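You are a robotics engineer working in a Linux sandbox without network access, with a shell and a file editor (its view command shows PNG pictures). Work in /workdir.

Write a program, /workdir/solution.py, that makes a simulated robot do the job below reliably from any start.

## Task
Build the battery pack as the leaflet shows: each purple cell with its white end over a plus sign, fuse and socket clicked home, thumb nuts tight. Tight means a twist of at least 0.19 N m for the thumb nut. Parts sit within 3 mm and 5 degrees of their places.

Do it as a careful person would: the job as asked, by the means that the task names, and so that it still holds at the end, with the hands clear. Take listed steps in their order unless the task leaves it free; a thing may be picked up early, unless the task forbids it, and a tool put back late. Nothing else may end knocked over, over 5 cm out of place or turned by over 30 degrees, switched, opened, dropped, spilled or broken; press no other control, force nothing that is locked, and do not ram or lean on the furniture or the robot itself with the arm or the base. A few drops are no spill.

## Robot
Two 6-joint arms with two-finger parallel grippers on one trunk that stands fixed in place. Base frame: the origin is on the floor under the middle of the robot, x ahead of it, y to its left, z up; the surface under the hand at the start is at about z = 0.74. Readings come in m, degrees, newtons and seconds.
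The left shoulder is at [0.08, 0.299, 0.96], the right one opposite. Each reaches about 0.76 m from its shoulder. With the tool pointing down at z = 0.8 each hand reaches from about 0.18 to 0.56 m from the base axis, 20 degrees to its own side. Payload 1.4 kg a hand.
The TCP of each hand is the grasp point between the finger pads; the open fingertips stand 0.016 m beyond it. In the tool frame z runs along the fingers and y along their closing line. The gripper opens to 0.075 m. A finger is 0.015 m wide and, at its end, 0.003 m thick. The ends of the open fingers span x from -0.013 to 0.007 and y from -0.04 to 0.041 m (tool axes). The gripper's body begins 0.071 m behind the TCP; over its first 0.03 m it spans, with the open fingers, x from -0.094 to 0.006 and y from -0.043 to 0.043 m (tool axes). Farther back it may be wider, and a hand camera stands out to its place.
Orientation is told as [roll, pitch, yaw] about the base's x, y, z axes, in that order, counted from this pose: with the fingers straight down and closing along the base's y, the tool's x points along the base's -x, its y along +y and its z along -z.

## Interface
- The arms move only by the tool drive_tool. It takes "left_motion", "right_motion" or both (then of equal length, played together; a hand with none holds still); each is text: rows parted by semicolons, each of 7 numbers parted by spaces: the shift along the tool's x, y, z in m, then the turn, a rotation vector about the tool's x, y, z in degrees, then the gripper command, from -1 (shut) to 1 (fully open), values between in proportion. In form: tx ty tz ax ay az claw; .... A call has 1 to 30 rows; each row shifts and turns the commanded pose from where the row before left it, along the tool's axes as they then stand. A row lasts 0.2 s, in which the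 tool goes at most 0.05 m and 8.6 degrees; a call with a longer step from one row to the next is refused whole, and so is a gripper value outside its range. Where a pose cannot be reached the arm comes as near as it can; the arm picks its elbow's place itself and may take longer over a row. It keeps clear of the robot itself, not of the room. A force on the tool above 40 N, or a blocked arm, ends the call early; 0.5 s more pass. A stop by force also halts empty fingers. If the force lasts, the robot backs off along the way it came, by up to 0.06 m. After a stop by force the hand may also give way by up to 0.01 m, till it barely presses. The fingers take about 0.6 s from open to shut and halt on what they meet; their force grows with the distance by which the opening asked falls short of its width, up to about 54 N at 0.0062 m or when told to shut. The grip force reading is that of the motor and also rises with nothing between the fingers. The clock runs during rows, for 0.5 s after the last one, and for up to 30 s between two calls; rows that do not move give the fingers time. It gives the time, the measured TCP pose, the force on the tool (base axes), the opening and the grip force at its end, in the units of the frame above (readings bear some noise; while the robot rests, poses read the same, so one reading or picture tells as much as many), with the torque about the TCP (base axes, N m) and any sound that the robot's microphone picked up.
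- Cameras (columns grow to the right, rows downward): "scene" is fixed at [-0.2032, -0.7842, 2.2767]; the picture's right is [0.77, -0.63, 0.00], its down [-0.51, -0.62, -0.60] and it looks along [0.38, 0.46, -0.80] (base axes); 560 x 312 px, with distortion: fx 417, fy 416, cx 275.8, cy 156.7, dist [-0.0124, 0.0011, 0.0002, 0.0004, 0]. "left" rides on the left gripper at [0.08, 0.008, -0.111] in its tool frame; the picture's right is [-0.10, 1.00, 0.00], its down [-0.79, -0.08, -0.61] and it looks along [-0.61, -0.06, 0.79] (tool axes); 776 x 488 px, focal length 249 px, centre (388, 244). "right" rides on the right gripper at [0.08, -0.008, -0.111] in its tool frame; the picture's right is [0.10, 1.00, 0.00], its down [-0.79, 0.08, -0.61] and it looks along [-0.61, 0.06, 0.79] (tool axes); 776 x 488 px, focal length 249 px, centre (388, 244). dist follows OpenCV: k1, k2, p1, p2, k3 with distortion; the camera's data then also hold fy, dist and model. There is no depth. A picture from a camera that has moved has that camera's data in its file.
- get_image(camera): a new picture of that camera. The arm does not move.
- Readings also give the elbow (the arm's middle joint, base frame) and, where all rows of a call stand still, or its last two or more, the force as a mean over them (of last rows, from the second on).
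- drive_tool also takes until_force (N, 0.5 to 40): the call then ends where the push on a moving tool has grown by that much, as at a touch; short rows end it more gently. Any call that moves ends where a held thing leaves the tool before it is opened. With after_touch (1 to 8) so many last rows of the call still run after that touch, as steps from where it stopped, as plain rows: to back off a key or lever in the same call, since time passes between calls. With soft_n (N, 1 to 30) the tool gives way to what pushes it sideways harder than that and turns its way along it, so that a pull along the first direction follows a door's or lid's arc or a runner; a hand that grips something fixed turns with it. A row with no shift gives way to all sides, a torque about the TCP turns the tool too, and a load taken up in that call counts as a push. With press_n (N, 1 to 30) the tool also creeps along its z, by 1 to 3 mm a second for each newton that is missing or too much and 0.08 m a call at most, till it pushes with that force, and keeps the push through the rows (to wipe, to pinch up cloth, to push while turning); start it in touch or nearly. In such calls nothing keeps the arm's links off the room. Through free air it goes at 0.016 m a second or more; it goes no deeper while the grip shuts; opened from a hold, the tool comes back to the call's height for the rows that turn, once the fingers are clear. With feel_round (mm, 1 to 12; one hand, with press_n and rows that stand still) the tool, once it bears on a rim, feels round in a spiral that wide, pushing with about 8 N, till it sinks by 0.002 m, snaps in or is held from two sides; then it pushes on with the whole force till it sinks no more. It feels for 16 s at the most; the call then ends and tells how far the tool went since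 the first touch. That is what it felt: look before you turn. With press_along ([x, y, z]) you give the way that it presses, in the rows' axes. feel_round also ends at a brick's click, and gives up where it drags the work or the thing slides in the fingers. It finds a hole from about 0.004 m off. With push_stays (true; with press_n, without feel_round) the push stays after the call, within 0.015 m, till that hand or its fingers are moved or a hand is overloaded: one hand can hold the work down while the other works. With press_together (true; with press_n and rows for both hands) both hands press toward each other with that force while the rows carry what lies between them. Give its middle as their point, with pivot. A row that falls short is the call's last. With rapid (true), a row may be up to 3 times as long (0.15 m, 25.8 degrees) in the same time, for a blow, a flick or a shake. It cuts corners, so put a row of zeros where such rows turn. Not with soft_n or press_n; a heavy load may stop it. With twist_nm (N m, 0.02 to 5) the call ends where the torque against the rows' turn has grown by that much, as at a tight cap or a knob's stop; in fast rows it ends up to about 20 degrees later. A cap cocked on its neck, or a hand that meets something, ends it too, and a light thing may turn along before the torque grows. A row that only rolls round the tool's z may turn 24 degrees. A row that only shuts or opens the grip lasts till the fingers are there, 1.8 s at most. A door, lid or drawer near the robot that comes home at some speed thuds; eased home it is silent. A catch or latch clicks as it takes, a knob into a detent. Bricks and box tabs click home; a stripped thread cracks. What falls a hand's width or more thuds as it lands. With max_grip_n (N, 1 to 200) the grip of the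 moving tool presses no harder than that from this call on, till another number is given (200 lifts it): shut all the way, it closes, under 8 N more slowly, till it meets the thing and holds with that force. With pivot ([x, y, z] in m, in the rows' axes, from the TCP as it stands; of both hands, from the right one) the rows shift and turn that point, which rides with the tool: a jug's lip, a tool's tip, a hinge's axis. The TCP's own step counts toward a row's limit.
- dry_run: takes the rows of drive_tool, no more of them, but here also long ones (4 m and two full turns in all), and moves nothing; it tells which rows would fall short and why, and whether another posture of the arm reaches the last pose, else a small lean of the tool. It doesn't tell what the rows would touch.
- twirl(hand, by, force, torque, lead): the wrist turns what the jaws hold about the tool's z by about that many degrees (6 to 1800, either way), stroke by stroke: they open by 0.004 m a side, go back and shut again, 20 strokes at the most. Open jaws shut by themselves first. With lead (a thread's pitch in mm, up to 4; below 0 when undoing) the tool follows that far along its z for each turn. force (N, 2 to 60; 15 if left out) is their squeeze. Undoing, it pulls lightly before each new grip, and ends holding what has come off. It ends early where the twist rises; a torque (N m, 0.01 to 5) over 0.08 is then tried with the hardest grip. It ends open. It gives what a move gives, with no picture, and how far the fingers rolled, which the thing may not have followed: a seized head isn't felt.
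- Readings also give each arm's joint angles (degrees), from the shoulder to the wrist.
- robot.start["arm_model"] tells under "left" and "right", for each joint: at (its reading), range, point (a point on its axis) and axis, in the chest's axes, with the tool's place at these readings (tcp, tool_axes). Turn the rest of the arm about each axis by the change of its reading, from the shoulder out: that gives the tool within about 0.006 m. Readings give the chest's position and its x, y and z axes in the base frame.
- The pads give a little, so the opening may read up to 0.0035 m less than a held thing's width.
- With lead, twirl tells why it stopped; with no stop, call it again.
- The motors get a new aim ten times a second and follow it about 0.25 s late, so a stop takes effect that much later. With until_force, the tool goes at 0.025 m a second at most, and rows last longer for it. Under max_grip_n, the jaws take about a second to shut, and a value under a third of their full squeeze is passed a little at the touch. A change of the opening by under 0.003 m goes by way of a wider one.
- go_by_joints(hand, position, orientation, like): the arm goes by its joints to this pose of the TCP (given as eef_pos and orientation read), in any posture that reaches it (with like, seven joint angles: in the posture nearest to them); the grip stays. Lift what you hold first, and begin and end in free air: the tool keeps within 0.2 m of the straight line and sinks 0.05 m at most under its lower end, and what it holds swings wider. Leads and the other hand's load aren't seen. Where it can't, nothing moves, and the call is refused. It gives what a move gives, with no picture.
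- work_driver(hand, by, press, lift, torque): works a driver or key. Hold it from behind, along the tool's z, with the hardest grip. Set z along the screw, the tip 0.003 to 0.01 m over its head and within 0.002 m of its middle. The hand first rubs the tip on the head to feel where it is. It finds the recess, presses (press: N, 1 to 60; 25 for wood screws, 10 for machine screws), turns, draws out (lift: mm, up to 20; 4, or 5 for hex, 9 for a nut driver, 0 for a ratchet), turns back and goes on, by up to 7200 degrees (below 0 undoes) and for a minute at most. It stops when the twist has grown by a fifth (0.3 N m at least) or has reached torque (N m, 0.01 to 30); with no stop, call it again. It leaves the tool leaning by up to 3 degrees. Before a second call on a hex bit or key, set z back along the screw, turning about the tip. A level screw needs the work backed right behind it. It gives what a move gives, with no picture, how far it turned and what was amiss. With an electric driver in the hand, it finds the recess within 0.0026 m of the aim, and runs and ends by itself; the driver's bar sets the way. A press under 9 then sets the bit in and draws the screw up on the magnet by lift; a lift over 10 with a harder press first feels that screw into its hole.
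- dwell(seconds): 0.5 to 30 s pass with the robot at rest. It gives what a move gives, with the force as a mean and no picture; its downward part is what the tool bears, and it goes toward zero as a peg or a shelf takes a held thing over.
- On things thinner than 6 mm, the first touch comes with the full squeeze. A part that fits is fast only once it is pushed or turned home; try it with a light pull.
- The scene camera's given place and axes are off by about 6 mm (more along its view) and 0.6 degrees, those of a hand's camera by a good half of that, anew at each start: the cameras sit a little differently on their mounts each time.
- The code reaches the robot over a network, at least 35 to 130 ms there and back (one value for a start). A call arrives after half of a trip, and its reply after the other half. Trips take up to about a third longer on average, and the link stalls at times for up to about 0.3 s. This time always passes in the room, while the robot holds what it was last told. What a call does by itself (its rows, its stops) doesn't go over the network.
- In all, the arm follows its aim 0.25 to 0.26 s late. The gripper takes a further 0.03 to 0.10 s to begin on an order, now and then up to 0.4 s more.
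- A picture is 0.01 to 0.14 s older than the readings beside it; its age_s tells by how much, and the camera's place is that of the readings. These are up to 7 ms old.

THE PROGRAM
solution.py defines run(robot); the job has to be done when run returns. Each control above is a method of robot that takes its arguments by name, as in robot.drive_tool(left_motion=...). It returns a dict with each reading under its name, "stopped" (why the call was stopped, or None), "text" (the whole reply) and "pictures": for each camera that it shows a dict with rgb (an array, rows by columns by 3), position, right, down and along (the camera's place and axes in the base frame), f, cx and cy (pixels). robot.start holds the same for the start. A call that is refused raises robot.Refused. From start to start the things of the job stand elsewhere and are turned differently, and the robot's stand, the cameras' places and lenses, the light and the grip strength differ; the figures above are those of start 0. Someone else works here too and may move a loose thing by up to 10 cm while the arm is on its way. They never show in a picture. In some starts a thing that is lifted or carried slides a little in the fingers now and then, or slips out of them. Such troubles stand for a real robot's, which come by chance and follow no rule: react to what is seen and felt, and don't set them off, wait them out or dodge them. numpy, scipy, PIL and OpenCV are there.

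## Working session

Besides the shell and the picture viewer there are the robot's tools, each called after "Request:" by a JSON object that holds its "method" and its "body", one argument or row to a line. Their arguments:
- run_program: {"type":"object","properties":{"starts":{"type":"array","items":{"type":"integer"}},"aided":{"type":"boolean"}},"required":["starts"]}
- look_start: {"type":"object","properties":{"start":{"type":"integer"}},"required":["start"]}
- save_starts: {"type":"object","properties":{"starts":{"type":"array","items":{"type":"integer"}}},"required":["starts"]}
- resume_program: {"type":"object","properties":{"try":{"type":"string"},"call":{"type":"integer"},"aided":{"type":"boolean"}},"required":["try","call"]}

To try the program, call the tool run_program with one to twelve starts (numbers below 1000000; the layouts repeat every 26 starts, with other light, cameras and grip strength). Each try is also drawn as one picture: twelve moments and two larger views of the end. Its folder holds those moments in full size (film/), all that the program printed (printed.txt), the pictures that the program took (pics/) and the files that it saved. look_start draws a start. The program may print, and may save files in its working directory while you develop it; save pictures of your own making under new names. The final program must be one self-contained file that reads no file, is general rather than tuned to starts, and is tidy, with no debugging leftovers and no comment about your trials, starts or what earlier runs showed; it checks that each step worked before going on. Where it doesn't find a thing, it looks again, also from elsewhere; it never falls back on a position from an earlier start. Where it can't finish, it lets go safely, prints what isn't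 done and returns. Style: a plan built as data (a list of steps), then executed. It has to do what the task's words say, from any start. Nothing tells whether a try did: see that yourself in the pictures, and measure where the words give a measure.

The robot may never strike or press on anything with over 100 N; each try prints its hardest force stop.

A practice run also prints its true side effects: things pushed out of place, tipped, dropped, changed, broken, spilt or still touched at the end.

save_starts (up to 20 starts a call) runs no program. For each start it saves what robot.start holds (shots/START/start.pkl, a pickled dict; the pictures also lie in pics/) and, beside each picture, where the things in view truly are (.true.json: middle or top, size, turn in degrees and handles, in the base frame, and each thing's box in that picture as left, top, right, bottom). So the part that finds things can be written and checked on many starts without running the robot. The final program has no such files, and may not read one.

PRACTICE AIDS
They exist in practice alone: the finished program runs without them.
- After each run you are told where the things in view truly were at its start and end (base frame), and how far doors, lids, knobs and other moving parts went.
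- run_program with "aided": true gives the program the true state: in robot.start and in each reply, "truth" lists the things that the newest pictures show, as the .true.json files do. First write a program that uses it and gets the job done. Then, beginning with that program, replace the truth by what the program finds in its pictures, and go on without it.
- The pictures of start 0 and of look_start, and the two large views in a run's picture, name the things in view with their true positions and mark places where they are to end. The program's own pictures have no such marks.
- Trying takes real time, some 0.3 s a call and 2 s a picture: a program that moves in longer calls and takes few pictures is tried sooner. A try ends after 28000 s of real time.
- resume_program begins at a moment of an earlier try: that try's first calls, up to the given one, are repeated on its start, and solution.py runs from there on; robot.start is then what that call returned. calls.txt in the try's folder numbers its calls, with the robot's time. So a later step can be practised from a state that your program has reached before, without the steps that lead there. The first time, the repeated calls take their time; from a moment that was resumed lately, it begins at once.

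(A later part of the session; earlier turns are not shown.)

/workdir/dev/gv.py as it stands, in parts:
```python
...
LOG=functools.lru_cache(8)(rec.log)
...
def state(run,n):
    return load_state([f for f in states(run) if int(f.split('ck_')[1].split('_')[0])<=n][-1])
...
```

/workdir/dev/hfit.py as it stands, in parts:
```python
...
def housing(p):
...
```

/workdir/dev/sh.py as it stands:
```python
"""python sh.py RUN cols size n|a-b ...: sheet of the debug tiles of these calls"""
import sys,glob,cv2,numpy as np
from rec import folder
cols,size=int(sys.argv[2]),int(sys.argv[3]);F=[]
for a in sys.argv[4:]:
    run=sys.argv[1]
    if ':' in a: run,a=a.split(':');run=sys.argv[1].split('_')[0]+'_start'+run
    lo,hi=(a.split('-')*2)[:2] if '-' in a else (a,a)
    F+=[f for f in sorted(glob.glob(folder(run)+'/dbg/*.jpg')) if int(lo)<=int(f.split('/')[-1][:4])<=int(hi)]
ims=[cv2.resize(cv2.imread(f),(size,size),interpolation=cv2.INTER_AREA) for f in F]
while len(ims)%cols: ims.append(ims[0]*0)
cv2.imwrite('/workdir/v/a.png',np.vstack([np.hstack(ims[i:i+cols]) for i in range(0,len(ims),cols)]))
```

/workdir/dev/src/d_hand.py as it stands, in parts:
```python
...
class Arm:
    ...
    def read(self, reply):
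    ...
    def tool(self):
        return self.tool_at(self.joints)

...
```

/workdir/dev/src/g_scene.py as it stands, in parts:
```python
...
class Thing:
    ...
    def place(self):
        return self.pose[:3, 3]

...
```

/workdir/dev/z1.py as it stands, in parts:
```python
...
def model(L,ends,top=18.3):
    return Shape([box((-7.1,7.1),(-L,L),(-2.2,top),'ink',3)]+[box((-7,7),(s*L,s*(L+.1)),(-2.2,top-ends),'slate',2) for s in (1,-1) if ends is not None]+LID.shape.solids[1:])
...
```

```bash
cd /workdir/dev; cat src/j_plan.py
```

```text
from i_survey import *  # dev

# ---------------------------------------------------------------- choosing grasps

TAKING_MARGINS = (7.0, 4.5, 2.5)
LEAVING_MARGINS = (4.0, 2.2, 1.3)
REGRASP_COST = 3.5
SQUEEZE_COST = 10.0
THIN = 6.0
LIFT, HOVER = 45.0, 30.0
# The fingers point down by at least this share of their length.
STEEPEST = 0.45
HAND_OUTPOSTS = np.vstack([grid((-5.5, 5.5), 0, TIP), grid(-98, (-45, 45), -54), grid(99, (-20, 20), -100)])
Grasps = collections.namedtuple("Grasps", "tools widths costs")


class Crowded(Trouble):
    """A thing can't be taken where it lies."""


def spread(a, b, points):
    """How far the points get apart at most, in two poses: along the bench, and in height."""
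    apart = apply(a, points) - apply(b, points)
    return np.hypot(apart[:, 0], apart[:, 1]).max(), np.abs(apart[:, 2]).max()


def same_way_round(kind, at, like):
    """The pose, with a round thing turned about its axis to be most like the other pose."""
    if kind.spin is None:
        return at
    options = at @ turn(kind.spin, np.arange(0, 360, 0.5))
    return options[(options * like)[:, :3, :3].sum((1, 2)).argmax()]


@functools.lru_cache(maxsize=None)
def grasps_of(kind):
    """The ways to hold a kind of thing: tool poses in its frame, each with the width held and a cost."""
    tilts = np.arange(0, 360, 5 if kind.size.max() < 40 else 7.5)
    corner = 4 * np.minimum(np.abs(np.sin(np.radians(tilts))), np.abs(np.cos(np.radians(tilts))))
    tools, widths, costs = [], [], []
    for (axis, width, depth, points, cost), sign, shallow in itertools.product(kind.holds, (1, -1), (0, 1.7)):
        y, z = sign * axis, np.roll(axis, 1)
        facing = pose(axes=np.array([np.cross(y, z), y, z]).T) @ turn(Y, tilts)
        facing[:, :3, 3] = facing[:, :3, 2] * (depth - shallow - corner - TIP)[:, None]
        hand = hand_points(width + 4)[::3, :3]
        for point in points:
            own = shift(*point) @ facing
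            inside = (hand @ own[:, :3, :3].transpose(0, 2, 1) + own[:, None, :3, 3]).reshape(-1, 3)
            own = own[kind.body.distance(inside).reshape(len(own), -1).min(1) > 1]
            off_middle = np.linalg.norm(point) / (0.3 * kind.size.max() + 10)
            tools.append(own)
            widths += [width] * len(own)
            costs += [0.5 * shallow + off_middle ** 2 + cost] * len(own)
    return Grasps(np.concatenate(tools), np.array(widths), np.array(costs))


@functools.lru_cache(maxsize=None)
def lying_grasps(kind):
    """For each way that a thing can lie: which grasps keep the hand clear of the bench."""
    grasps = grasps_of(kind)
    tools = kind.all_rests[:, None] @ grasps.tools
    clear = tools[..., 2, 2] < -STEEPEST
    for width in set(grasps.widths):
        points, some = hand_points(width + 2 * TAKING_MARGINS[-1]), grasps.widths == width
        clear[:, some] &= (tools[:, some, 2, :3] @ points[:, :3].T + tools[:, some, 2, 3:] - points[:, 3]).min(-1) > 0.2
    return clear


@functools.lru_cache(maxsize=None)
def fingertip_grasps():
    """The ways to put the lowest edge of the shut fingertips on the origin."""
    turns = grid(range(-180, 180, 10), (0, 10, 20, 30, 40, 50, 56, 62), (0, -60, 60))
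    tools = np.array([tool_pose((0, 0, 0), yaw, forward) @ turn(Z, roll) for yaw, forward, roll in turns])
    tools = np.array([tool @ shift(*np.clip(8 * tool[2, :2], -1, 1) * (5.5, 2.7), -TIP) for tool in tools])
    return Grasps(tools, np.zeros(len(tools)), np.abs(turns[:, 2]) / 60)


def away(tool):
    """The way up, per mm of height, that keeps each finger in its own plane and leads away from the stand."""
    body = apply(tool, HAND_HULL)
    nearest = body[body[:, 2] < STAND_TOP, 0].min(initial=tool[0, 3] - 20)
    way = Z + X * np.clip((STAND_X + 30 - nearest) / 40, 0, 0.9)
    way -= tool[:3, 1] * (way @ tool[:3, 1])
    return way / max(way[2], 0.8 * np.linalg.norm(way))


def effort(scene, arm, tools):
    """What it costs to work with the tool there, and to see it; infinite where the arm can't, or can't lift from there."""
    def beyond(value, scale):
        return (np.maximum(value, 0) / scale) ** 2

    costs = np.full(tools.shape[:-2], np.inf, np.float32)
    lowest = (tools[..., 2, :3] @ HAND_OUTPOSTS.T).min(-1) + tools[..., 2, 3]
    possible = (tools[..., 2, 2] < -STEEPEST) & (lowest > 0.5)
    joints = arm.joints_for(tools[possible])
    reached = arm.model.slack(joints) > 2.5
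    possible[possible], joints = reached, joints[reached]
    tools = tools[possible]
    room = np.minimum(arm.model.slack(joints), arm.model.slack(arm.joints_for(shift(z=LIFT) @ tools)) + 4)
    tilt = np.degrees(np.arccos(np.minimum(-tools[:, 2, 2], 1)))
    eyes, tips = (tools @ arm.mount)[:, :3, 3], (tools @ shift(z=TIP))[:, :3, 3]
    by_stand, near = np.full(len(tools), np.inf), tips[:, 0] < STAND_X + 150
    by_stand[near] = stand_room(arm, joints[near])
    cost = (beyond(32 - joints[:, 2], 11) + beyond(14 - room, 9) + beyond(tilt, 45) + beyond(14 - by_stand, 6)
            + beyond(0.5 - unit(eyes - tips)[:, 2], 0.25) + np.minimum(beyond(behind_stand(eyes + 30 * Z, tips) + 10, 12), 12)
            + np.minimum(beyond(12 - scene.wrist_room(arm, joints), 8), 25))
    costs[possible] = np.where((room > 2.5) & (by_stand > 1), cost, np.inf)
    return costs


def crowding(room):
    return np.where(room > 0.2, (np.maximum(3 - room, 0) / 1.6) ** 2, np.inf)


class Station:
    """Poses in which a thing may be taken or left, and the cost of that by arm, pose and grasp.

    Till it has been checked, a cost counts only what is in the way of the fingers' corners.
    The things in `skip` aren't in the way, and all others are `leeway` mm farther off than they seem.
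    `care` tells how much an awkward posture counts."""

    def __init__(self, scene, arms, grasps, poses, costs, margins, skip=(), usable=None, leeway=0.0, care=1.0):
        self.scene, self.grasps, self.poses, self.margins = scene, grasps, np.array(poses), margins
        self.skip, self.leeway, self.checked = skip, leeway, {}
        self.costs = np.full((len(arms), len(poses), len(grasps.costs)), np.inf, np.float32)
        for a, arm in enumerate(arms):
            chosen = np.arange(len(grasps.costs)) if usable is None else np.flatnonzero(usable[a])
            for p in np.array_split(np.arange(len(poses)), len(poses) * len(chosen) // 50000 + 1):
                tools = self.poses[p, None] @ grasps.tools[chosen]
                self.costs[a][np.ix_(p, chosen)] = care * effort(scene, arm, tools) + np.array(costs)[p, None]
        self.crowding = np.zeros(self.costs.shape[1:], np.float32)
        for width in set(grasps.widths) if usable is None else ():
            p, g = np.nonzero(np.isfinite(self.costs).any(0) & (grasps.widths == width))
            corners = hand_points(width + 2 * margins[-1])[-FINGER_CORNERS:]
            room = scene.clearance(self.poses[p] @ grasps.tools[g], corners, skip, 3) + leeway
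            self.crowding[p, g] = np.where(room > -2, np.minimum(crowding(room), SQUEEZE_COST), np.inf)
        self.costs += self.crowding
        self.least = self.costs.min(1)

    def tightness(self, tool, width):
        """The cost of the things that crowd the hand at a grasp, and the opening at which it is least.

        At the worst, the hand makes do with less room than it should have."""
        frames = np.array([shift(*height * away(tool)) @ tool for height in (0, 7, 16, 30)])
        widest, best = self.margins[0], (np.inf, width + 2 * self.margins[-1])
        for margin in np.minimum(self.margins, (FULL_GAP - width) / 2):
            points = hand_points(width + 2 * margin)
            room = self.scene.clearance(frames, points, self.skip, 4).min() + self.leeway
            best = min(best, (float(crowding(room)) + (widest - margin) ** 2 / widest / 4, width + 2 * margin))
            if room > 3 or room < -8:
                return best
        if best[0] == np.inf and room > -5:
            room = self.scene.clearance(frames, points * (1, 1, 1, 0.3), self.skip, 4).min() + self.leeway
            return SQUEEZE_COST + float(crowding(room)), width + 2 * margin
        return best

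    def check(self, p, g):
        """Counts in what crowds the hand. Tells whether that was new."""
        if (p, g) in self.checked:
            return False
        cost, self.checked[p, g] = self.tightness(self.poses[p] @ self.grasps.tools[g], self.grasps.widths[g])
        self.costs[:, p, g] += max(cost - self.crowding[p, g], 0) if cost < np.inf else cost
        self.least[:, g] = self.costs[:, :, g].min(1)
        return True

    def check_best(self, a, g):
        """Checks poses till the best one for that arm and grasp is known. Tells whether anything was new."""
        fresh = False
        while np.isfinite(self.least[a, g]) and self.check(self.costs[a, :, g].argmin(), g):
            fresh = True
        return fresh


def cheapest(costs):
    return np.unravel_index(costs.argmin(), costs.shape)


def best_grasp(*stations, among=True):
    """The least cost of a grasp that suits all the stations, with its arm and number."""
    while True:
        costs = np.where(among, sum(station.least for station in stations) + stations[0].grasps.costs, np.inf)
        a, g = cheapest(costs)
        if costs[a, g] == np.inf or not any(station.check_best(a, g) for station in stations):
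            return costs[a, g], a, g


def set_down(scene, thing):
    """A thing's pose, moved onto the ground if it is seen a little above or in it."""
    kind = thing.kind
    gap = apply(thing.pose, kind.body.corners)[:, 2].min() - scene.ground(thing.place)
    lowered = shift(z=-max(gap, -4)) @ thing.pose
    if gap < 0 or gap < 5.5 and lies_level(thing) and (gap < 2.5 or all(
            other.distance(apply(lowered, kind.skin[:, :3])).min() > -1 for other in scene.things if other is not thing)):
        return lowered
    return thing.pose


def lies_on(scene, upper, lower):
    """Whether a thing may lie or lean on another one that is near it."""
    def propped(thing):
        gap = apply(thing.pose, thing.kind.body.corners)[:, 2].min() - scene.ground(thing.place)
        return gap > 8 or not lies_level(thing, 0.09)

    return propped(upper) and (upper.place[2] > lower.place[2] + 4 or not propped(lower))


class Source(Station):
    """The ways to take a thing. Fingers that close on it askew turn it on the bench, or tip a plate.

    A grasp costs more if the thing would be hidden from the camera; after a failure, if it is like those tried."""

    def __init__(self, scene, arms, thing):
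        kind, self.thing, self.eye = thing.kind, thing, arms[0].mount[:3, 3]
        thing.pose = set_down(scene, thing)
        hemmed_in = any(other.kind in (CASE, TRAY) and other.distance([thing.place * [1, 1, 0] + 3 * Z])[0] < 2
                        for other in scene.things)
        if kind in PLATES:
            angles = np.arange(-35, 36, 7)
            skewed = thing.pose @ shift(z=12) @ turn(Y, angles) @ shift(z=-12)
        else:
            angles = np.zeros(1) if kind is NUT or hemmed_in or kind.size.max() > 100 else np.arange(-24, 25, 12)
            skewed = shift(*thing.place) @ turn(Z, angles) @ shift(*-thing.place) @ thing.pose
        spins = np.array([UPRIGHT]) if kind.spin is None else kind.twins
        self.skews = np.repeat(angles, len(spins))
        super().__init__(scene, arms, grasps_of(kind), (skewed[:, None] @ spins).reshape(-1, 4, 4),
                         (self.skews / 10) ** 2 + np.abs(self.skews) / 10, TAKING_MARGINS, [thing])
        if kind in PLATES:
            self.costs[:, np.outer(self.skews != 0, self.grasps.widths > THIN)] = np.inf
        if thing.failures:
            self.costs += thing.failures * np.random.default_rng(thing.failures).random(len(self.grasps.costs))
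            for tool in thing.tried:
                likeness = np.einsum("pij,gjk,ik->pg", self.poses[:, :3, :3], self.grasps.tools[:, :3, :3], tool[:3, :3])
                self.costs += 1.5 * np.maximum(likeness - 2, 0)
        self.least = self.costs.min(1)

    def tightness(self, tool, width):
        cost, opening = super().tightness(tool, width)
        sight = np.linspace(apply(tool, (0, 0, TIP - 8)), apply(tool, self.eye) + HOVER * away(tool), 60)[4:]
        return cost + 4 * (self.scene.clearance(UPRIGHT, np.c_[sight, np.zeros(56)], [self.thing], 2)[0] < 1), opening

    def check(self, p, g):
        self.skip = () if self.skews[p] else [self.thing]
        return super().check(p, g)


class Target(Station):
    """The ways to leave a thing in its seat. A grasp costs more if it suits none of the better ways in."""

    def __init__(self, scene, arms, grasps, seat, skip, leeway=0.0):
        super().__init__(scene, arms, grasps, *seat.options(), LEAVING_MARGINS, skip, None, leeway, 2.0 if seat.push else 1.0)
        self.seat = seat
        if len(seat.ways) > 1:
            starts = np.array([[seat.stops(at, way[:1])[0] for at in self.poses] for way in seat.ways])
            handicaps = np.array([[seat.handicap(way)] for way in seat.ways])
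            for arm, costs in zip(arms, self.costs):
                p, g = np.nonzero(np.isfinite(costs))
                efforts = effort(scene, arm, starts[:, p] @ grasps.tools[g]) / 2
                efforts[-1] = np.minimum(efforts[-1], 10)
                costs[p, g] += (efforts + handicaps).min(0)
            self.least = self.costs.min(1)


class Move:
    """An arm takes a thing and leaves it: in its seat or, if that can't be done with one grasp, at a spare place."""

    def __init__(self, arms, source, a, g, spare=None):
        p = source.costs[a, :, g].argmin()
        self.arm, self.thing, self.spare = arms[a], source.thing, spare
        self.grasp, self.width, self.opening = source.grasps.tools[g], source.grasps.widths[g], source.checked[p, g]
        self.turned, self.askew = inv(self.thing.pose) @ source.poses[p], source.skews[p] != 0
        log("  move", self.thing.kind.name, self.thing.place.round(), self.arm.side, "w", self.width, "open", self.opening, "skew", source.skews[p], "cost", source.least[a, g], "joints", self.arm.joints_for(source.poses[p] @ self.grasp).round(), "direct" if spare is None else spare[:3, 3].round())  # dev


def spare_places(scene, thing, now, near, count=800):
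    """Poses on bare bench, clear of all things, in which the thing can be left; and their costs.

    In most it lies at rest. In some it is tipped much as it is now, and will tumble over."""
    kind, random = thing.kind, np.random.default_rng(len(scene.things) + int(thing.place[0]))
    cells = np.argwhere(scene.bare > 16) * scene.area.step + scene.area.low
    cells = cells[(cells[:, 0] < 600) & (np.linalg.norm(cells - near[:2], axis=1) < 450)]
    tumbling = now @ turn(np.eye(3)[kind.size.argmax()], np.array([-22, 22]))
    ways, others = np.r_[kind.all_rests, tumbling, [now]], len(kind.all_rests) - 1
    ways[:, :2, 3], ways[:, 2, 3] = 0, -(ways[:, 2, :3] @ kind.body.corners.T).min(1)
    chosen = random.choice(len(ways), 6 * count, p=unit(np.r_[3.0, np.ones(others), 0.6, 0.6, 0.9]) ** 2)
    poses = turn(Z, random.uniform(0, 360, len(chosen))) @ ways[chosen]
    poses[:, :2, 3] += random.choice(np.vstack([cells, thing.place[:2]]), len(chosen))
    corners = np.c_[grid(*kind.body.bounds.T), np.zeros(8)]
    skin = np.vstack([corners, kind.skin[::len(kind.skin) // 25 + 1]])
    world = skin[:, :3] @ poses[:, :3, :3].transpose(0, 2, 1) + poses[:, None, :3, 3]
    good = np.flatnonzero(scene.bare[scene.area.cells(world)].min(1) > 8)
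    for other in scene.things:
        if other is not thing:
            good = good[other.distance(world[good].reshape(-1, 3)).reshape(-1, len(skin)).min(1) > 16]
    good = good[:count]
    costs = np.r_[0, np.full(others, 2.5), 15, 15, 18][chosen[good]]
    return poses[good], costs + np.linalg.norm(poses[good, :2, 3] - near[:2], axis=1) / 500


def plan_relay(scene, arms, source, target, limit):
    """A move to a spare place from which the thing gets on to the target, if there is one that costs less than the limit.

    Where no place leads there, one that turns the thing the right way up will do."""
    thing, grasps, seat = source.thing, source.grasps, target and target.seat
    poses, costs = spare_places(scene, thing, thing.pose, (thing.place + seat.place) / 2 if seat else thing.place)
    usable = source.least + grasps.costs < best_grasp(source)[0] + 1
    for station, lying in itertools.product(filter(None, (source, target)), lying_grasps(thing.kind)):
        least = np.where(lying, station.least + grasps.costs, np.inf)
        usable |= least < least.min() + 5
    if not (len(poses) and usable.any()):
        return None
    spare, some = Station(scene, arms, grasps, poses, costs, TAKING_MARGINS, [thing], usable), np.flatnonzero(usable.any(0))
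    tipped = np.linalg.norm(poses[:, 2, :3] - (seat.pose if seat else thing.kind.rests[0])[2, :3], axis=1)
    while True:
        there = spare.costs[..., some] + (source.least + grasps.costs)[:, None, some]
        onward = spare.costs[..., some] + ((target.least if seat else 0 * usable) + grasps.costs)[:, None, some]
        costs = there.min((0, 2)) + np.minimum(onward.min((0, 2)), 40 + 20 * tipped) + REGRASP_COST
        p = costs.argmin()
        if costs[p] >= limit:
            return None
        (a1, g1), (a2, g2) = ((a, some[g]) for a, g in (cheapest(there[:, p]), cheapest(onward[:, p])))
        goes_on = seat and np.isfinite(onward[a2, p].min())
        if not (source.check_best(a1, g1) or spare.check(p, g1)
                or goes_on and (target.check_best(a2, g2) or spare.check(p, g2))):
            log("  relay", costs[p], "then", arms[a2].side, spare.costs[a2, p, g2], "usable", len(some))  # dev
            return Move(arms, source, a1, g1, poses[p])


def plan_perch(scene, arms, source, housing):
    """A plate that lies flat can't be taken by its edge. This move lays it across the walls, where fingers get under it."""
    kind, grasps = source.thing.kind, source.grasps
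    poses = [housing @ shift(x, -95, 32.3) @ turn(Z, yaw) @ turn(Y, 90) for x in (-25, 25) for yaw in (80, 100, 260, 280)]
    costs = [best_grasp(Source(scene, arms, Thing(kind, at)), among=grasps.widths < THIN)[0] for at in poses]
    perch = Station(scene, arms, grasps, np.concatenate(np.array(poses)[:, None] @ kind.twins),
                    np.repeat(costs, len(kind.twins)), LEAVING_MARGINS, [source.thing], leeway=0.7)
    cost, a, g = best_grasp(source, perch)
    log("  perch", cost, np.round(costs, 1).tolist())  # dev
    return cost < np.inf and Move(arms, source, a, g, perch.poses[perch.costs[a, :, g].argmin()])


def plan_move(scene, arms, things, seat=None):
    """The next move that takes one of the things toward the seat; without a seat, one out of the way."""
    kind, sources, direct = things[0].kind, [], (np.inf,)
    target = seat and Target(scene, arms, grasps_of(kind), seat, things)
    last = best_grasp(target)[0] if seat else 0.0
    if last == np.inf:
        raise Trouble("no hand can leave the %s in its place" % kind.name)
    for thing in things:
        sources.append(Source(scene, arms, thing))
        if seat:
            direct = min(direct, (*best_grasp(sources[-1], target), sources[-1]), key=lambda option: option[0])
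        if direct[0] < last + 1.5:
            break
    first, source = min(((best_grasp(source)[0], source) for source in sources), key=lambda option: option[0])
    log("  plan first", first, "last", last, "direct", direct[0])  # dev
    if first == np.inf:
        raise Crowded("no hand can take the %s" % kind.name)
    flat = seat and kind in PLATES and best_grasp(source, among=source.grasps.widths < THIN)[0] == np.inf
    relay = (flat and plan_perch(scene, arms, source, seat.housing)
             or direct[0] > first + last + REGRASP_COST and plan_relay(scene, arms, source, target, direct[0]))
    if not relay and direct[0] == np.inf:
        raise Trouble("no grasp takes the %s to its place" % kind.name)
    return relay or Move(arms, direct[3], *direct[1:3])


class Seat:
    """Where a part belongs, and how it gets there.

    entry: the height over the seat from which it can touch the housing. throat: the height below which nothing
    can hold it up any more. drops: where it may be let go, as (y, z) from the seat. leans: the angles by which
    its far side may then be up, about the pivot. ways: each lists stops on the way in, as (x, y, z, degrees
    about x, degrees about y) from the seat; some lie beyond a wall, which then guides the part.
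    jam: how far short of its last stop it may be held up. wiggles: how widely it is then moved round, try by try.
    righting: the height at which it is pushed upright, if it would stay leaning.
    push: the force with which it is felt in; without one it is lowered. snaps: it has to click home.
    thread: how far it is then screwed down."""

    def __init__(self, housing, name, kind, place, yaw=0.0, entry=15.0, throat=5.0, drops=((0, 0),), leans=(0,),
                 pivot=(0, 0, 0), ways=(), jam=4.5, wiggles=(3.5, 5.5), righting=0.0, push=0.0, snaps=False, thread=0.0):
        self.name, self.kind, self.pose = name, kind, housing @ shift(*place) @ turn(Z, yaw)
        self.housing, self.place, self.axes = housing, self.pose[:3, 3], housing[:3, :3]
        self.entry, self.throat, self.drops, self.leans, self.pivot = entry, throat, drops, leans, np.array(pivot, float)
        self.ways, self.failed = (*ways, ((0, 0, entry + 5, 0, 0), (0, 0, 0, 0, 0))), []
        self.jam, self.wiggles, self.righting = jam, wiggles, righting
        self.push, self.snaps, self.thread = push, snaps, thread

    def handicap(self, way):
        """A way costs more each time that it has failed. The last one, straight down, is a makeshift."""
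        return 4.0 * self.failed.count(way) + 7.0 * (way is self.ways[-1])

    @property
    def lenience(self):
        """After failures, a part that is lowered may seem so much higher than it should; the pictures may be off."""
        return 0.0 if self.push else 1.5 * min(len(self.failed), 2)

    def options(self):
        """The poses in which the part may be let go, and their costs."""
        poses, costs = [], []
        for (aside, drop), lean in itertools.product(self.drops, self.leans):
            leaning = shift(*self.pivot) @ turn(Y, -lean) @ shift(*-self.pivot)
            poses.append(shift(*self.axes @ (0, aside, drop)) @ self.pose @ leaning @ self.kind.twins)
            costs += [abs(aside) / 4 + drop / 5 + (lean / 6) ** 2] * len(self.kind.twins)
        return np.concatenate(poses), costs

    def stops(self, release, way):
        """The part's poses on a way in, for one pose to let it go in. A way that has failed swings wider."""
        above, swing = release[2, 3] - self.place[2], 1.45 if way in self.failed else 1.0
        return np.array([nudged(release, np.r_[self.axes @ (swing * x, swing * y, max(z - above, 0)), self.axes[:, :2] @ np.radians(tips)])
                         for x, y, z, *tips in way])

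    def home(self, at):
        """The seat's pose that is most like a pose of the part."""
        options = self.pose @ self.kind.twins
        return same_way_round(self.kind, options[np.linalg.norm(rotvec(options @ inv(at)), axis=1).argmin()], at)

    def miss(self, at):
        """How far a pose of the part is from the seat at most: along the bench, and in height."""
        return spread(at, self.home(at), self.kind.body.corners)

    def holds(self, at):
        sideways, height = self.miss(at)
        return sideways < 5.5 and height < min(self.throat - 1, 2.6 + self.kind.size.max() / 65)
```

```bash
cd /workdir/dev; python sh.py 036_start21 3 520 271 279 288 306 340 343; sed -n 268,296p /workdir/runs/036_start21/calls.txt | cut -c1-250; cat src/g_scene.py | sed -n 95,195p
```

```text
268 551.8 s drive_tool
269 557.1 s drive_tool
270 558.9 s drive_tool
271 559.0 s get_image
272 560.8 s drive_tool
273 562.6 s drive_tool
274 564.5 s drive_tool
275 565.5 s drive_tool
276 567.7 s drive_tool
277 571.8 s drive_tool
278 573.7 s drive_tool
279 573.8 s get_image
280 576.3 s drive_tool
281 578.1 s drive_tool
282 578.2 s get_image
283 581.7 s drive_tool
284 583.6 s drive_tool
285 583.7 s get_image
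286 587.8 s drive_tool
287 589.6 s drive_tool
288 589.7 s get_image
289 591.9 s drive_tool
290 593.7 s drive_tool
291 595.6 s drive_tool
292 597.4 s drive_tool
293 599.3 s drive_tool
294 600.9 s drive_tool
295 607.5 s drive_tool
296 613.4 s drive_tool

    def on_bench(self, place):
        return (place[..., 0] > self.corner[0]) & (place[..., 1] < self.corner[1])

    def is_tall(self, place):
        return self.heights[self.area.cells(place)] > 60

    def wrist_room(self, arm, joints):
        """How far the wrist's motor stays above the tall things."""
        if not self.area:
            return np.full(joints.shape[:-1], np.inf)
        end = (arm.base @ arm.model.frames(joints)[4] @ (-MOTOR_REACH, 0, 0, 1))[..., :3]
        return end[..., 2] - MOTOR_RADIUS - self.wide_heights[self.area.cells(end)]

    def ground(self, place):
        """The height of the bench, or of the mat or tray on it."""
        return max([0.0] + [thing.kind.body.solids[0].corners[:, 2].max() for thing in self.things
                            if thing.kind in (MAT, TRAY) and thing.distance([[*place[:2], thing.place[2] + 2]])[0] < 0])

    def clearance(self, frames, points, skip=(), enough=15.0, floor=0.0):
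        """For each frame: the room that points riding on it have, beyond what they need."""
        frames = np.reshape(frames, (-1, 4, 4))
        world = (points[:, :3] @ frames[:, :3, :3].transpose(0, 2, 1) + frames[:, None, :3, 3]).astype(np.float32)
        ahead, high = world[..., 0], world[..., 2]
        room = np.minimum(off_stand(ahead, high), np.minimum(high - floor, ahead - TRUNK_X))
        shoulder = np.hypot(ahead - SHOULDER_X, np.abs(world[..., 1]) - SHOULDER_Y) - SHOULDER_RADIUS
        room = np.minimum(room, np.maximum(shoulder, high - SHOULDER_Z))
        if self.area:
            room = np.minimum(room, high - self.heights[self.area.cells(world)])
        room = (room - points[:, 3]).min(1, initial=enough)
        frame, point = np.nonzero((high < 75 + enough) & (room > -3)[:, None])
        world = world[frame, point]
        for thing in self.things:
            if thing not in skip:
                low, high = thing.bounds()
                near = np.flatnonzero(((world > low - enough - 8) & (world < high + enough + 8)).all(1))
                for batch in np.array_split(near, len(near) // 4000 + 1) if len(near) else ():
                    distance = thing.distance(world[batch])
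                    np.minimum.at(room, frame[batch], distance - points[point[batch], 3])
        return room

    @staticmethod
    def raised(arm, joints, height, drawn_in=0.0):
        """Joints with the tool at least at that height, and drawn in by so much; by more where the arm is too short."""
        tool = arm.tool_at(joints)
        rise = max(height - tool[2, 3], 0)
        inward = unit((arm.model.foot - tool[:3, 3]) * [1, 1, 0])
        options = arm.joints_for(np.array([shift(*rise * (Z + k * inward) + drawn_in * inward) @ tool
                                           for k in (0, 0.15, 0.3, 0.6)]))
        return arm.model.clip(options[np.argmax(np.minimum(arm.model.slack(options), 1))])

    def way(self, arm, goal, points, skip=()):
        """Joint waypoints to the goal that keep the points clear of all things, also of unseen parts.

        A route is a height, and how far the arm is drawn in on leaving and on arriving; the lowest and straightest
        one with room enough is taken. It may begin in a tight spot, but then gets no tighter."""
        def lifted(joints, height, drawn_in):
            """From an end of the way up to the route; by the stand, this goes forward first."""
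            low = arm.tool_at(joints)[2, 3]
            out = min(drawn_in, 0)
            steps = [(0, 0), *((z, out) for z in np.arange(low, height, 25)), (height, out), (height, drawn_in)]
            return [self.raised(arm, joints, *step) for step in steps]

        def room_on(waypoints, may_begin_tight):
            path = np.vstack([np.linspace(a, b, int(np.abs(b - a).max() / 1.5) + 1)
                              for a, b in zip(waypoints, waypoints[1:])] + [goal])
            rooms, wrist = self.clearance(arm.tool_at(path), points, skip, floor=TALLEST_PART - 12), self.wrist_room(arm, path)
            rooms = np.min([rooms, wrist + 12 - min(wrist[0], wrist[-1], 12), stand_room(arm, path) + 2], 0)
            if rooms.min() < 0 and may_begin_tight:
                return max(rooms.min(), min(rooms[np.argmax(rooms >= 0):].min(), rooms.min() - rooms[0] + 1, 0))
            return rooms.min()

        straight = [(height, 0, 0) for height in (0, 55, 70, 85, 100, 120, 145, 180, 220)]
        bent = [(height, *bend) for bend in ((50, 50), (0, 70), (70, 0), (120, 120), (-30, -30), (0, -80), (-80, 0))
                for height in (90, 145, 220)]
        most, best = -np.inf, None
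        for height, leaving, arriving in straight + bent:
            waypoints = np.array(lifted(arm.goal, height, leaving) + lifted(goal, height, arriving)[::-1] + [goal])
            room = room_on(waypoints, height >= 90)
            if room > most + 2 * (most >= 0):
                most, best = room, waypoints
            if room >= 12 or most >= 5 and (height, leaving, arriving) == straight[-1]:
                break
        if most < 0:
            raise Blocked("there is no free way for the %s arm" % arm.side)
        return best

    def viewpoints(self, arm, target, spots):
        """Free joint poses in which the target lies at one of the spots of the tool's frame."""
        bearing = heading(target - arm.model.foot)
        turns = np.array([tool_pose(target, bearing + yaw, forward)
                          for yaw in range(-100, 101, 20) for forward in (-32, -15, 0, 15, 30, 42, 54)])
        tools = np.concatenate([turns @ shift(*-np.array(spot, float)) for spot in spots])
        joints = arm.joints_for(tools)
        good = np.flatnonzero((arm.model.slack(joints) > 5) & (self.wrist_room(arm, joints) > 5) & (stand_room(arm, joints) > 10)
                              & (behind_stand((tools @ arm.mount)[:, :3, 3], target) < -10))
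        good = good[self.clearance(tools[good], hand_points(FULL_GAP), floor=TALLEST_PART - 18) >= 14]
        return joints[good], tools[good] @ arm.mount
```

View /workdir/v/a.png

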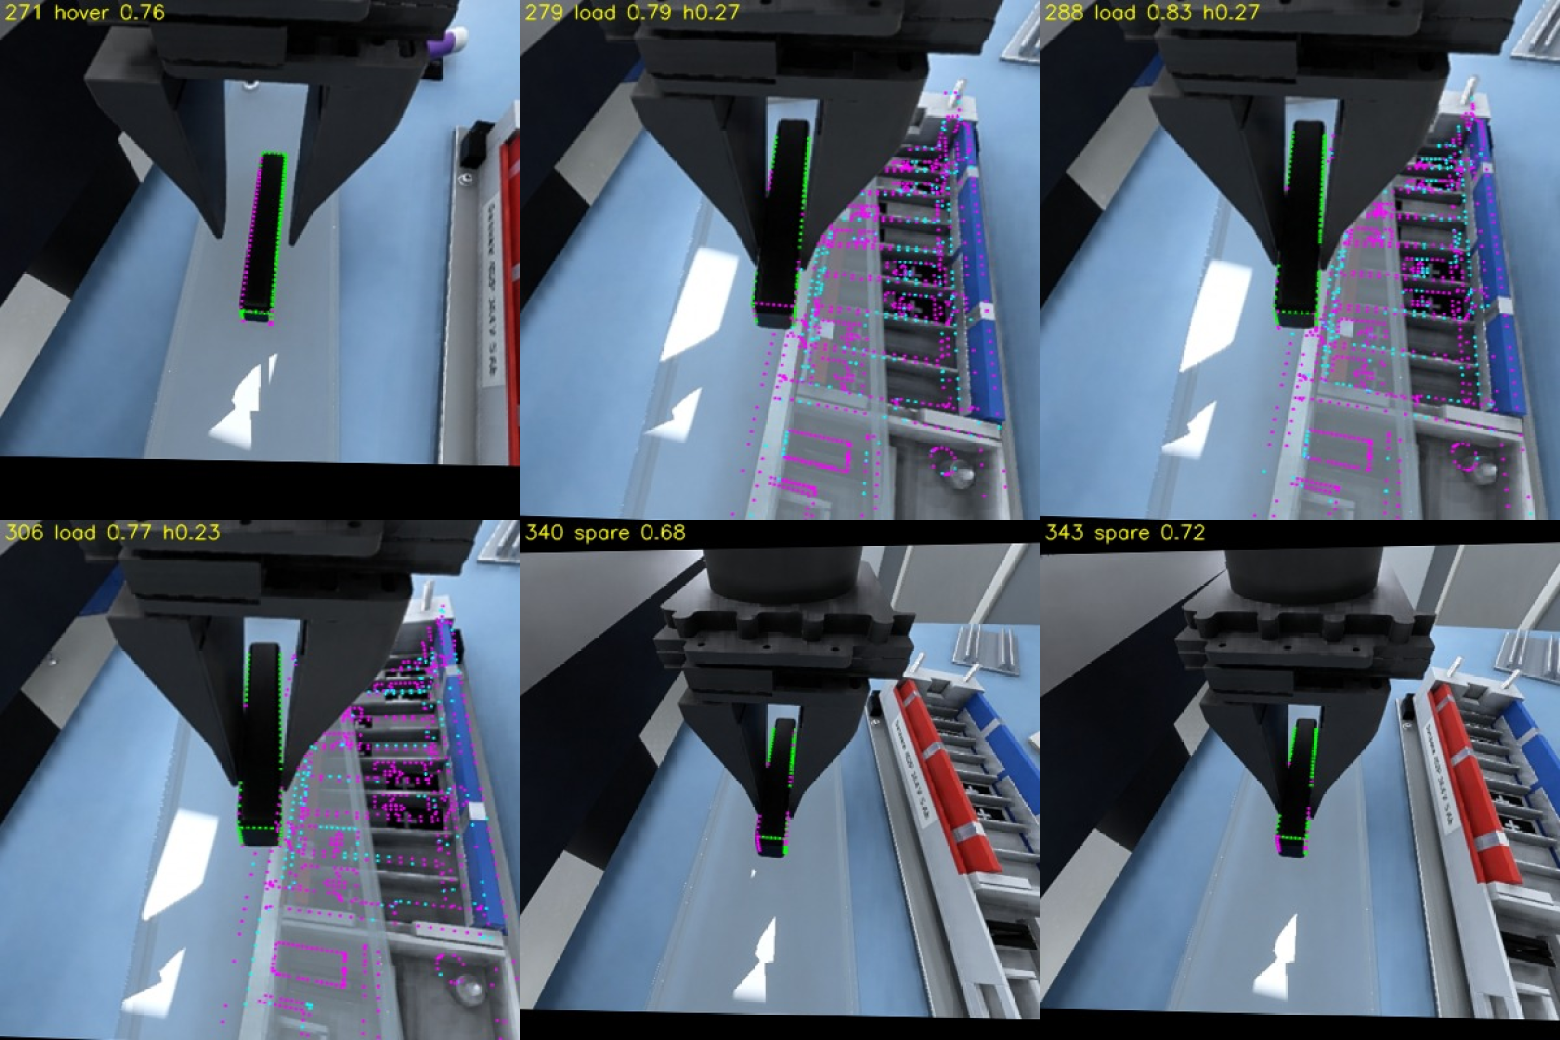

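```bash
cd /workdir/dev; ls /workdir/runs/036_start21/ /workdir/runs/036_start21/film | head -60; cat gv.py | head -70; cat main.py
```

```text
/workdir/runs/036_start21/:
calls.txt
ck_202_redplate.pkl
ck_267_lid.pkl
ck_814_end.pkl
ck_88_blueplate.pkl
dbg
film
film.png
log.txt
meas.pkl
pics
printed.txt
rec.pkl
solution.py

/workdir/runs/036_start21/film:
00_0s.png
01_37s.png
02_98s.png
03_149s.png
04_313s.png
05_440s.png
06_675s.png
07_941s.png
08_1163s.png
09_1361s.png
10_1681s.png
11_1882s.png
"""views of a run, offline"""
from wrap import *
from l_job import *
import rec,functools
LOG=functools.lru_cache(8)(rec.log)
def first_n(run):
    return int(open(folder(run)+'/log.txt').readline().split()[0]) if 'resume' in open(folder(run)+'/calls.txt').read() else 0
def state(run,n):
    return load_state([f for f in states(run) if int(f.split('ck_')[1].split('_')[0])<=n][-1])
def getview(run,n,w,n0=0):
    L=LOG(run);name,kw,r=L[n-n0];r=rec.fill(run,r);arm=[a for a in w.arms if a.side==kw['camera']][0]
    k=n-n0
    while arm.side+'_finger_gap' not in L[k][2]: k-=1
    arm.read(L[k][2])
    class R:
        def get_image(s,camera): return r
    arm.robot=R();return arm,arm.look()
def truth_at(run,n,key,n0=0):
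    L=LOG(run);k=n-n0
    while not any(key in t['name'] for t in L[k][2].get('truth') or []): k-=1
    return [(np.array(t['centre'])*1e3-[0,0,740],t.get('yaw'),t.get('tilt')) for t in L[k][2]['truth'] if key in t['name']]
def meas(run):
    f=open(folder(run)+'/meas.pkl','rb');M=[]
    try:
        while 1: M.append(pickle.load(f))
    except EOFError: return M
def tile(view,centre,half,fits,label='',size=400):
    im,proj=crop(view,np.array(centre,float),half,size)
    for k,(e,at) in enumerate(fits):
        if len(e.points):
            for p,w,d in zip(proj(apply(at,e.points)),e.weight,e.misses(at)):
                if np.abs(p).max()<2000: cv2.circle(im,tuple((p*16).astype(int)),10,((0,255,0),(0,255,255))[k%2] if w>.3 and abs(d)<.7 else (255,0,255),-1,cv2.LINE_AA,4)
    cv2.putText(im,label,(3,14),0,.5,(255,255,0),1,cv2.LINE_AA);return im[...,::-1]
def sheet(ims,cols):
    ims=list(ims)
    while len(ims)%cols: ims.append(ims[0]*0)
    cv2.imwrite('/workdir/v/a.png',np.vstack([np.hstack(ims[i:i+cols]) for i in range(0,len(ims),cols)]))
"""dev runner: the job with checkpoints, truth in the log, and resuming"""
from s2 import *
from l_job import *
def truth(R,kind,near):
    key={'lid':'lid','bar':'bar','blue plate':'plate','red plate':'plate'}.get(kind.name,kind.name)
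    T=[(np.array(t['centre'])*1e3-[0,0,740],t.get('yaw'),t.get('tilt')) for t in (R.truth or []) if key in t['name']]
    return min(T,key=lambda t:np.linalg.norm(t[0]-near),default=None)
def start(robot):
    n=0;path=None
    if robot.start['clock']>1:
        R=json.load(open('/workdir/dev/resume.json'));path=min(list(R)[::-1],key=lambda f:round(abs(R[f]-robot.start["clock"]),1));n=int(path.split('ck_')[1].split('_')[0])
    robot=Recorder(robot,n);install(robot)
    mf=open('meas.pkl','wb')
    def meas(w,seat,fit,view):
        L=w.load;H=inv(w.housing.pose);E=inv(L.arm.error);now=E@L.pose;t=truth(robot,seat.kind,now[:3,3])
        pickle.dump(dict(n=robot.n,name=seat.name,side=L.arm.side,now=H@now,fit=H@E@fit.pose,taken=H@E@L.arm.tool@inv(L.taken),tool=H@E@L.arm.tool,truth=t,score=fit.score,H=w.housing.pose,err=L.arm.error),mf);mf.flush()
    a_geom.HOOKS['meas']=meas
    if not path: w=Assembler(robot);w.plus=w.survey();w.views=None;log('plus',w.plus);return w
    w=load_state(path,robot);w.__class__=Assembler
    for k,v in dict(farthest=w.scene.corner[0]+300,placed=[],current=None,searches=0,heard=0,plus=PLUS_SIDES).items(): w.__dict__.setdefault(k,v)
    for t in w.scene.things: t.__dict__.setdefault('failures',0);t.__dict__.setdefault('tried',[]);t.__dict__.setdefault('sure',t.score>.75 and t.kind not in(FUSE,SOCKET,BOARD))
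    for a in w.arms:
        a.robot=robot;a.read(robot.start)
        if 'goal' not in a.__dict__: a.goal,a.drag,a.lag=a.aim,np.zeros(6),np.zeros(6)
    return w
def dropper(w,steps,seed):
    """practice only: lets the load fall once in each of these steps, somewhere on its first long carry"""
    rnd=np.random.default_rng(seed);plain=Arm.send;todo=set(steps)
    def send(arm,aims,**o):
        if not(w.load and w.step in todo and len(aims)>9 and not o): return plain(arm,aims,**o)
        todo.discard(w.step);k=int(rnd.uniform(.25,1)*(len(aims)-2));keep=arm.opening
        claw=lambda v:np.clip(2*v/FULL_GAP-1,-1,1)
        if not plain(arm,aims[:k]): return False
        arm.opening=min(w.load.width+14,75);plain(arm,aims[k:k+2]);arm.opening=0;plain(arm,[arm.aim]*3)
        arm.goal,arm.aim,arm.drag,arm.astray,arm.stopped=arm.joints,arm.aim,np.zeros(6),True,'PRACTICE DROP'
        log('DROPPED',w.load.thing.kind.name,'at',w.load.pose[:3,3].round(),'housing',w.housing.place.round());return False
    Arm.send=send
def run(robot,skip=(),last=99,tries=4,near=True,drops=(),seed=0,pre=None):
    import l_job;l_job.TRIES=tries;stuck=0
    w=start(robot);R=w.arms[0].robot;w.step=getattr(w,'step',0)
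    if drops: dropper(w,drops,seed+int(robot.start['clock']*10+1e4*robot.start['left_eef_pos'][0]))
    try:
        plan=leaflet_seats(w.housing.pose,w.plus)
        w.step=getattr(w,'step',0)
        if pre=='lid':
            lid=[t for t in w.placed if t.kind is LID][0];w.bed_lid(plan[14],lid);log('truth',truth(R,LID,lid.place))
        if w.step==0 and near and not getattr(w,'neared',0):
            checkpoint(w,'near')
            for t in list(w.shut_in(plan)): log('BRING NEAR',t.kind.name);w.bring_near(t)
            w.neared=1
        while w.step<min(len(plan),last):
            seat=plan[w.step]
            if w.step not in skip:
                checkpoint(w,seat.name)
                try: w.fill(seat)
                except Stuck as e:
                    log('STUCK',e);print('STUCK',e);stuck+=1
                    if stuck>2 or w.step<2: break
                log('truth',truth(R,seat.kind,seat.place),'seat',seat.place)
            w.step+=1
        w.park();print('done')
    except Exception: log(traceback.format_exc());print(traceback.format_exc()[-300:])
    checkpoint(w,'end');import resource;log('mem',resource.getrusage(0).ru_maxrss//1000)
```

```bash
cd /workdir/dev; cat > t1.py <<'E'
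from gv import *
run='036_start21';L=LOG(run);w=state(run,270);a=w.arms[1] if w.arms[1].side=='right' else w.arms[0]
np.set_printoptions(precision=1,suppress=True,linewidth=200)
print('H',w.housing.place,'left',[x.tool[:3,3] for x in w.arms])
for n in range(274,297):
    name,kw,r=L[n]
    if name!='drive_tool': continue
    a.read(r);print(n,a.joints,a.tool[:3,3],a.force,a.moment,r['stopped'],len(kw['right_motion'].split(';')),r['right_elbow'],[l for l in r['text'].split('\n') if not l.startswith(('left_','right_','chest','clock'))])
print(a.model.ranges if hasattr(a.model,'ranges') else a.model.__dict__.keys())
for t in w.scene.things: print(t.kind.name,t.place.round())
E
python t1.py 2>&1 | cut -c1-420; cat src/b_arm.py | sed -n 1,86p
```

```text
H [420.6 -91.9   2. ] left [array([376.5, -47. ,  90.7]), array([ 228.2, -469.5,  230.9])]
274 [ 53.7  31.  101.6  50.8  -1.3 -49.5] [258.8 -74.9  37.1] [0.5 0.5 1.2] [-0.  0. -0.] None 6 [0.1516, -0.1755, 1.1847] ["right joints allow a turn about the tool's z of: [180.0, -60.0]"]
275 [ 53.7  31.  101.6  50.7  -1.2 -49.5] [259.  -74.9  37.1] [-0.6  0.3  3.7] [ 0.2 -0.1 -0. ] None 1 [0.1512, -0.174, 1.1873] ["right joints allow a turn about the tool's z of: [180.0, -60.0]"]
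276 [ 53.7  26.5 100.3  56.5  -1.2 -49.7] [257.9 -75.6  66.7] [ 0.5  0.5 -4.2] [0. 0. 0.] None 8 [0.1425, -0.19, 1.1985] ["right joints allow a turn about the tool's z of: [180.0, -60.0]"]
277 [ 34.2  43.3  62.2  83.6  -6.6 -62.3] [ 389.8 -102.7  107.7] [-13.2   6.7   3.9] [-0.4  0.2  1.1] None 9 [0.2243, -0.1868, 1.1537] ["right joints allow a turn about the tool's z of: [180.0, -50.0]"]
278 [ 34.3  44.2  63.9  82.5  -8.  -62.5] [ 382.3 -102.4   94.8] [-11.5   9.8  13. ] [-0.3 -0.3  1.2] None 6 [0.2287, -0.1835, 1.151] ["right joints allow a turn about the tool's z of: [180.0, -50.0]"]
280 [ 33.9  42.9  63.5  82.5  -7.9 -62.3] [ 387.7 -102.5  104.7] [-8.4  7.7  1.2] [-0.1  0.3  1.3] None 5 [0.227, -0.1888, 1.1523] ["right joints allow a turn about the tool's z of: [180.0, -60.0]"]
281 [ 33.9  43.4  65.2  81.1  -8.6 -61.7] [ 382.  -102.9   94.1] [-12.4  10.3  13.8] [-0.1 -0.3  1.4] None 6 [0.2299, -0.1873, 1.1515] ["right joints allow a turn about the tool's z of: [180.0, -60.0]"]
283 [ 33.8  43.   63.1  82.6  -7.9 -61.6] [ 388.4 -102.1  105.3] [-9.3  5.3  1.5] [0.4 0.2 1.3] None 5 [0.2249, -0.1856, 1.153] ["right joints allow a turn about the tool's z of: [180.0, -60.0]"]
284 [ 34.   44.   64.3  81.7  -8.4 -61.5] [ 382.6 -102.2   94.1] [-12.5   6.8  11.6] [ 0.2 -0.1  1.4] None 6 [0.2297, -0.1853, 1.1506] ["right joints allow a turn about the tool's z of: [180.0, -60.0]"]
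286 [ 33.9  43.6  62.   83.5  -7.4 -61.4] [ 389.7 -101.8  106. ] [-8.1  3.4  1.2] [0.5 0.3 1.4] None 5 [0.2249, -0.1853, 1.1534] ["right joints allow a turn about the tool's z of: [180.0, -60.0]"]
287 [ 34.1  44.5  63.5  82.4  -8.3 -61.2] [ 382.8 -102.2   93.9] [-11.    9.   12.8] [ 0.2 -0.2  1.6] None 6 [0.2289, -0.1859, 1.1491] ["right joints allow a turn about the tool's z of: [180.0, -60.0]"]
289 [ 33.9  43.7  61.7  83.6  -7.4 -61.2] [ 390.2 -101.7  106.5] [-6.5  4.5  1.6] [0.4 0.2 1.3] None 6 [0.2296, -0.1875, 1.1516] ["right joints allow a turn about the tool's z of: [180.0, -60.0]"]
290 [ 34.1  44.4  63.5  82.4  -8.3 -61. ] [ 383.2 -101.8   94.4] [-9.8  6.2 10.3] [ 0.2 -0.1  1.5] None 6 [0.2303, -0.186, 1.1502] ["right joints allow a turn about the tool's z of: [180.0, -60.0]"]
291 [ 33.9  43.7  61.9  83.4  -7.5 -61.1] [ 389.9 -101.9  105.8] [-9.1  3.2 -0.4] [0.3 0.2 1.4] None 6 [0.2289, -0.185, 1.1512] ["right joints allow a turn about the tool's z of: [180.0, -60.0]"]
292 [ 34.   44.6  63.1  82.7  -8.4 -60.9] [ 383.2 -101.9   94.7] [-10.4   7.5  11.1] [ 0.2 -0.1  1.5] None 6 [0.2292, -0.1862, 1.1461] ["right joints allow a turn about the tool's z of: [180.0, -60.0]"]
293 [ 34.2  44.8  63.9  82.1  -8.3 -60.4] [ 380.6 -102.1   90.2] [-11.8   8.9  17.5] [ 0.2 -0.5  1.6] None 6 [0.2329, -0.1846, 1.1473] ["right joints allow a turn about the tool's z of: [180.0, -60.0]"]
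294 [ 34.2  44.5  64.2  81.8  -8.2 -60.3] [ 381.  -101.7   91.3] [-14.1   5.5   6.9] [ 0.5 -0.2  1.5] None 5 [0.2326, -0.1847, 1.1476] ["right joints allow a turn about the tool's z of: [180.0, -60.0]"]
295 [ 34.1  43.7  65.6  80.3  -8.3 -60.4] [ 381.  -102.3   90.3] [-10.4  11.    8.3] [ 0.1 -0.2  1.6] None 30 [0.229, -0.1867, 1.1521] ["right joints allow a turn about the tool's z of: [180.0, -60.0]"]
296 [ 34.1  45.2  63.8  82.   -8.8 -60.8] [ 380.3 -101.7   88.1] [-15.2   3.7   6.7] [ 0.6 -0.1  1.5] None 26 [0.2335, -0.1827, 1.1439] ["right joints allow a turn about the tool's z of: [180.0, -60.0]"]
dict_keys(['foot', 'lengths', 'tool_offset', 'links', 'low', 'high'])
housing [421. -92.   2.]
mat [ 410. -406.    1.]
bar [ 205. -337.    7.]
lid [254. -57.  18.]
nut [ 400. -295.    8.]
nut [ 566. -481.    7.]
nut [ 369. -482.   14.]
cell [231. 163.  12.]
socket [ 458. -466.   24.]
nut [ 392. -433.   14.]
cell [309. 209.  12.]
cell [305. 293.  13.]
cell [207. 201.  14.]
cell [335. 161.  14.]
cell [308. 251.  12.]
cell [227. 248.  13.]
fuse [ 449. -417.   23.]
cell [225. 291.  13.]
red plate [385. -51.  26.]
board [ 308. -369.   15.]
tray [268. 228.   1.]
rack [558. 239.  21.]
blue plate [458. -52.  26.]
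from a_geom import *  # dev

# ---------------------------------------------------------------- kinematics
# Joints, in degrees: swing, shoulder, elbow, wrist pitch, wrist side, roll.

JOINT_LOW = np.array([-110.0, -70, 11, -68, -80, -114])
JOINT_HIGH = np.array([110.0, 110, 155, 98, 80, 114])
INWARD_SWING = 68.0
JOINT_AXES = (Z, Y, Y, Y, X, Z)
LINK_MASSES = ((1, 0.8, (0, 0, 132)), (2, 1.0, (0, 0, 126)), (3, 0.8, (0, 0, 37)), (5, 0.7, (4, 0, 67)))
OFFSET_SPREAD = np.array([1.0, 1.5, 1.5, 2, 2, 4])
USUAL_GIVE = np.array([0, 0.05, 0.1, 0.7, 0.7, 0])
GIVE_SPREAD = np.array([0.01, 0.06, 0.15, 0.4, 0.4, 0.3])
POINTING_DOWN = turn(Y, 180)


def tool_pose(place, yaw=0.0, forward=0.0, roll=0.0):
    """A tool pose: fingers down, then rolled, tipped forward and turned about the vertical."""
    return shift(*place) @ turn(Z, yaw) @ turn(Y, -forward) @ turn(X, roll) @ POINTING_DOWN


class Kinematics:
    def __init__(self, start, side):
        model = start["arm_model"][side]
        points = np.array(model["point"]) * 1000
        foot, shoulder, _, elbow, wrist, cross, roll = points
        roll_axis = unit(np.array(model["axis"][6]))
        centre = roll + roll_axis * ((cross - roll) @ roll_axis)
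        self.foot = np.r_[foot[:2], shoulder[2] - BENCH_Z] + np.array(start["chest position"]) * 1000
        self.lengths = np.linalg.norm([(shoulder - foot) * [1, 1, 0], elbow - shoulder,
                                       wrist - elbow, centre - wrist], axis=1)
        self.tool_offset = np.array(model["tool_axes"]) @ (np.array(model["tcp"]) * 1000 - centre)
        self.links = [shift(*self.foot), shift(x=self.lengths[0]),
                      *(shift(z=length) for length in self.lengths[1:]), np.eye(4)]
        self.low, self.high = JOINT_LOW.copy(), JOINT_HIGH.copy()
        (self.low if side == "left" else self.high)[0] = -np.sign(self.foot[1]) * INWARD_SWING

    def frames(self, joints):
        frames, frame = [], np.eye(4)
        for i, (link, axis) in enumerate(zip(self.links, JOINT_AXES)):
            frame = frame @ link @ turn(axis, joints[..., i])
            frames.append(frame)
        return frames

    def forward(self, joints):
        return self.frames(joints)[-1] @ shift(*self.tool_offset)

    def weight_torques(self, joints):
        frames = self.frames(joints)
        torques = np.zeros(joints.shape)
        for link, mass, middle in LINK_MASSES:
            place = frames[link] @ np.r_[middle, 1.0]
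            for i in range(1, link + 1):
                lever, axis = place - frames[i][..., 3], frames[i][..., :3, :3] @ JOINT_AXES[i]
                torques[..., i] += mass * 0.00981 * (lever[..., 0] * axis[..., 1] - lever[..., 1] * axis[..., 0])
        return torques

    def inverse(self, tools):
        """The joints for tool poses. Out of reach, the elbow comes out below zero."""
        offset, upper, fore, link = self.lengths
        axes = tools[..., :3, :3]
        centre = tools[..., :3, 3] - axes @ self.tool_offset - self.foot
        swing = np.arctan2(centre[..., 1], centre[..., 0])
        cos, sin = np.cos(swing)[..., None], np.sin(swing)[..., None]
        radial = cos * axes[..., 0, :] + sin * axes[..., 1, :]
        lateral = cos * axes[..., 1, :] - sin * axes[..., 0, :]
        pitch = np.arctan2(radial[..., 2], axes[..., 2, 2]) % (2 * np.pi)
        side = -np.arcsin(np.clip(lateral[..., 2], -1, 1))
        roll = np.arctan2(lateral[..., 0], lateral[..., 1])
        out = np.hypot(centre[..., 0], centre[..., 1]) - offset - link * np.sin(pitch)
        up = centre[..., 2] - link * np.cos(pitch)
        stretch = (out ** 2 + up ** 2 - upper ** 2 - fore ** 2) / (2 * upper * fore)
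        elbow = np.arccos(np.clip(stretch, -1, 1))
        shoulder = np.arctan2(out, up) - np.arctan2(fore * np.sin(elbow), upper + fore * np.cos(elbow))
        wrist = pitch - shoulder - elbow
        elbow = elbow - np.maximum(stretch - 1, 0)
        return np.degrees(np.stack([swing, shoulder, elbow, wrist, side, roll], -1))

    def slack(self, joints):
        """Degrees left to the nearest joint limit; below zero beyond it."""
        return np.minimum(joints - self.low, self.high - joints).min(-1)

    def clip(self, joints):
        """The nearest joints within their limits. An elbow that has to bend more leaves the arm pointing as it did."""
        bend = np.maximum(self.low[2] - np.maximum(joints[..., 2:3], 0), 0)
        return np.clip(joints - bend * (0, 0.5, 0, 0.5, 0, 0), self.low, self.high)
```

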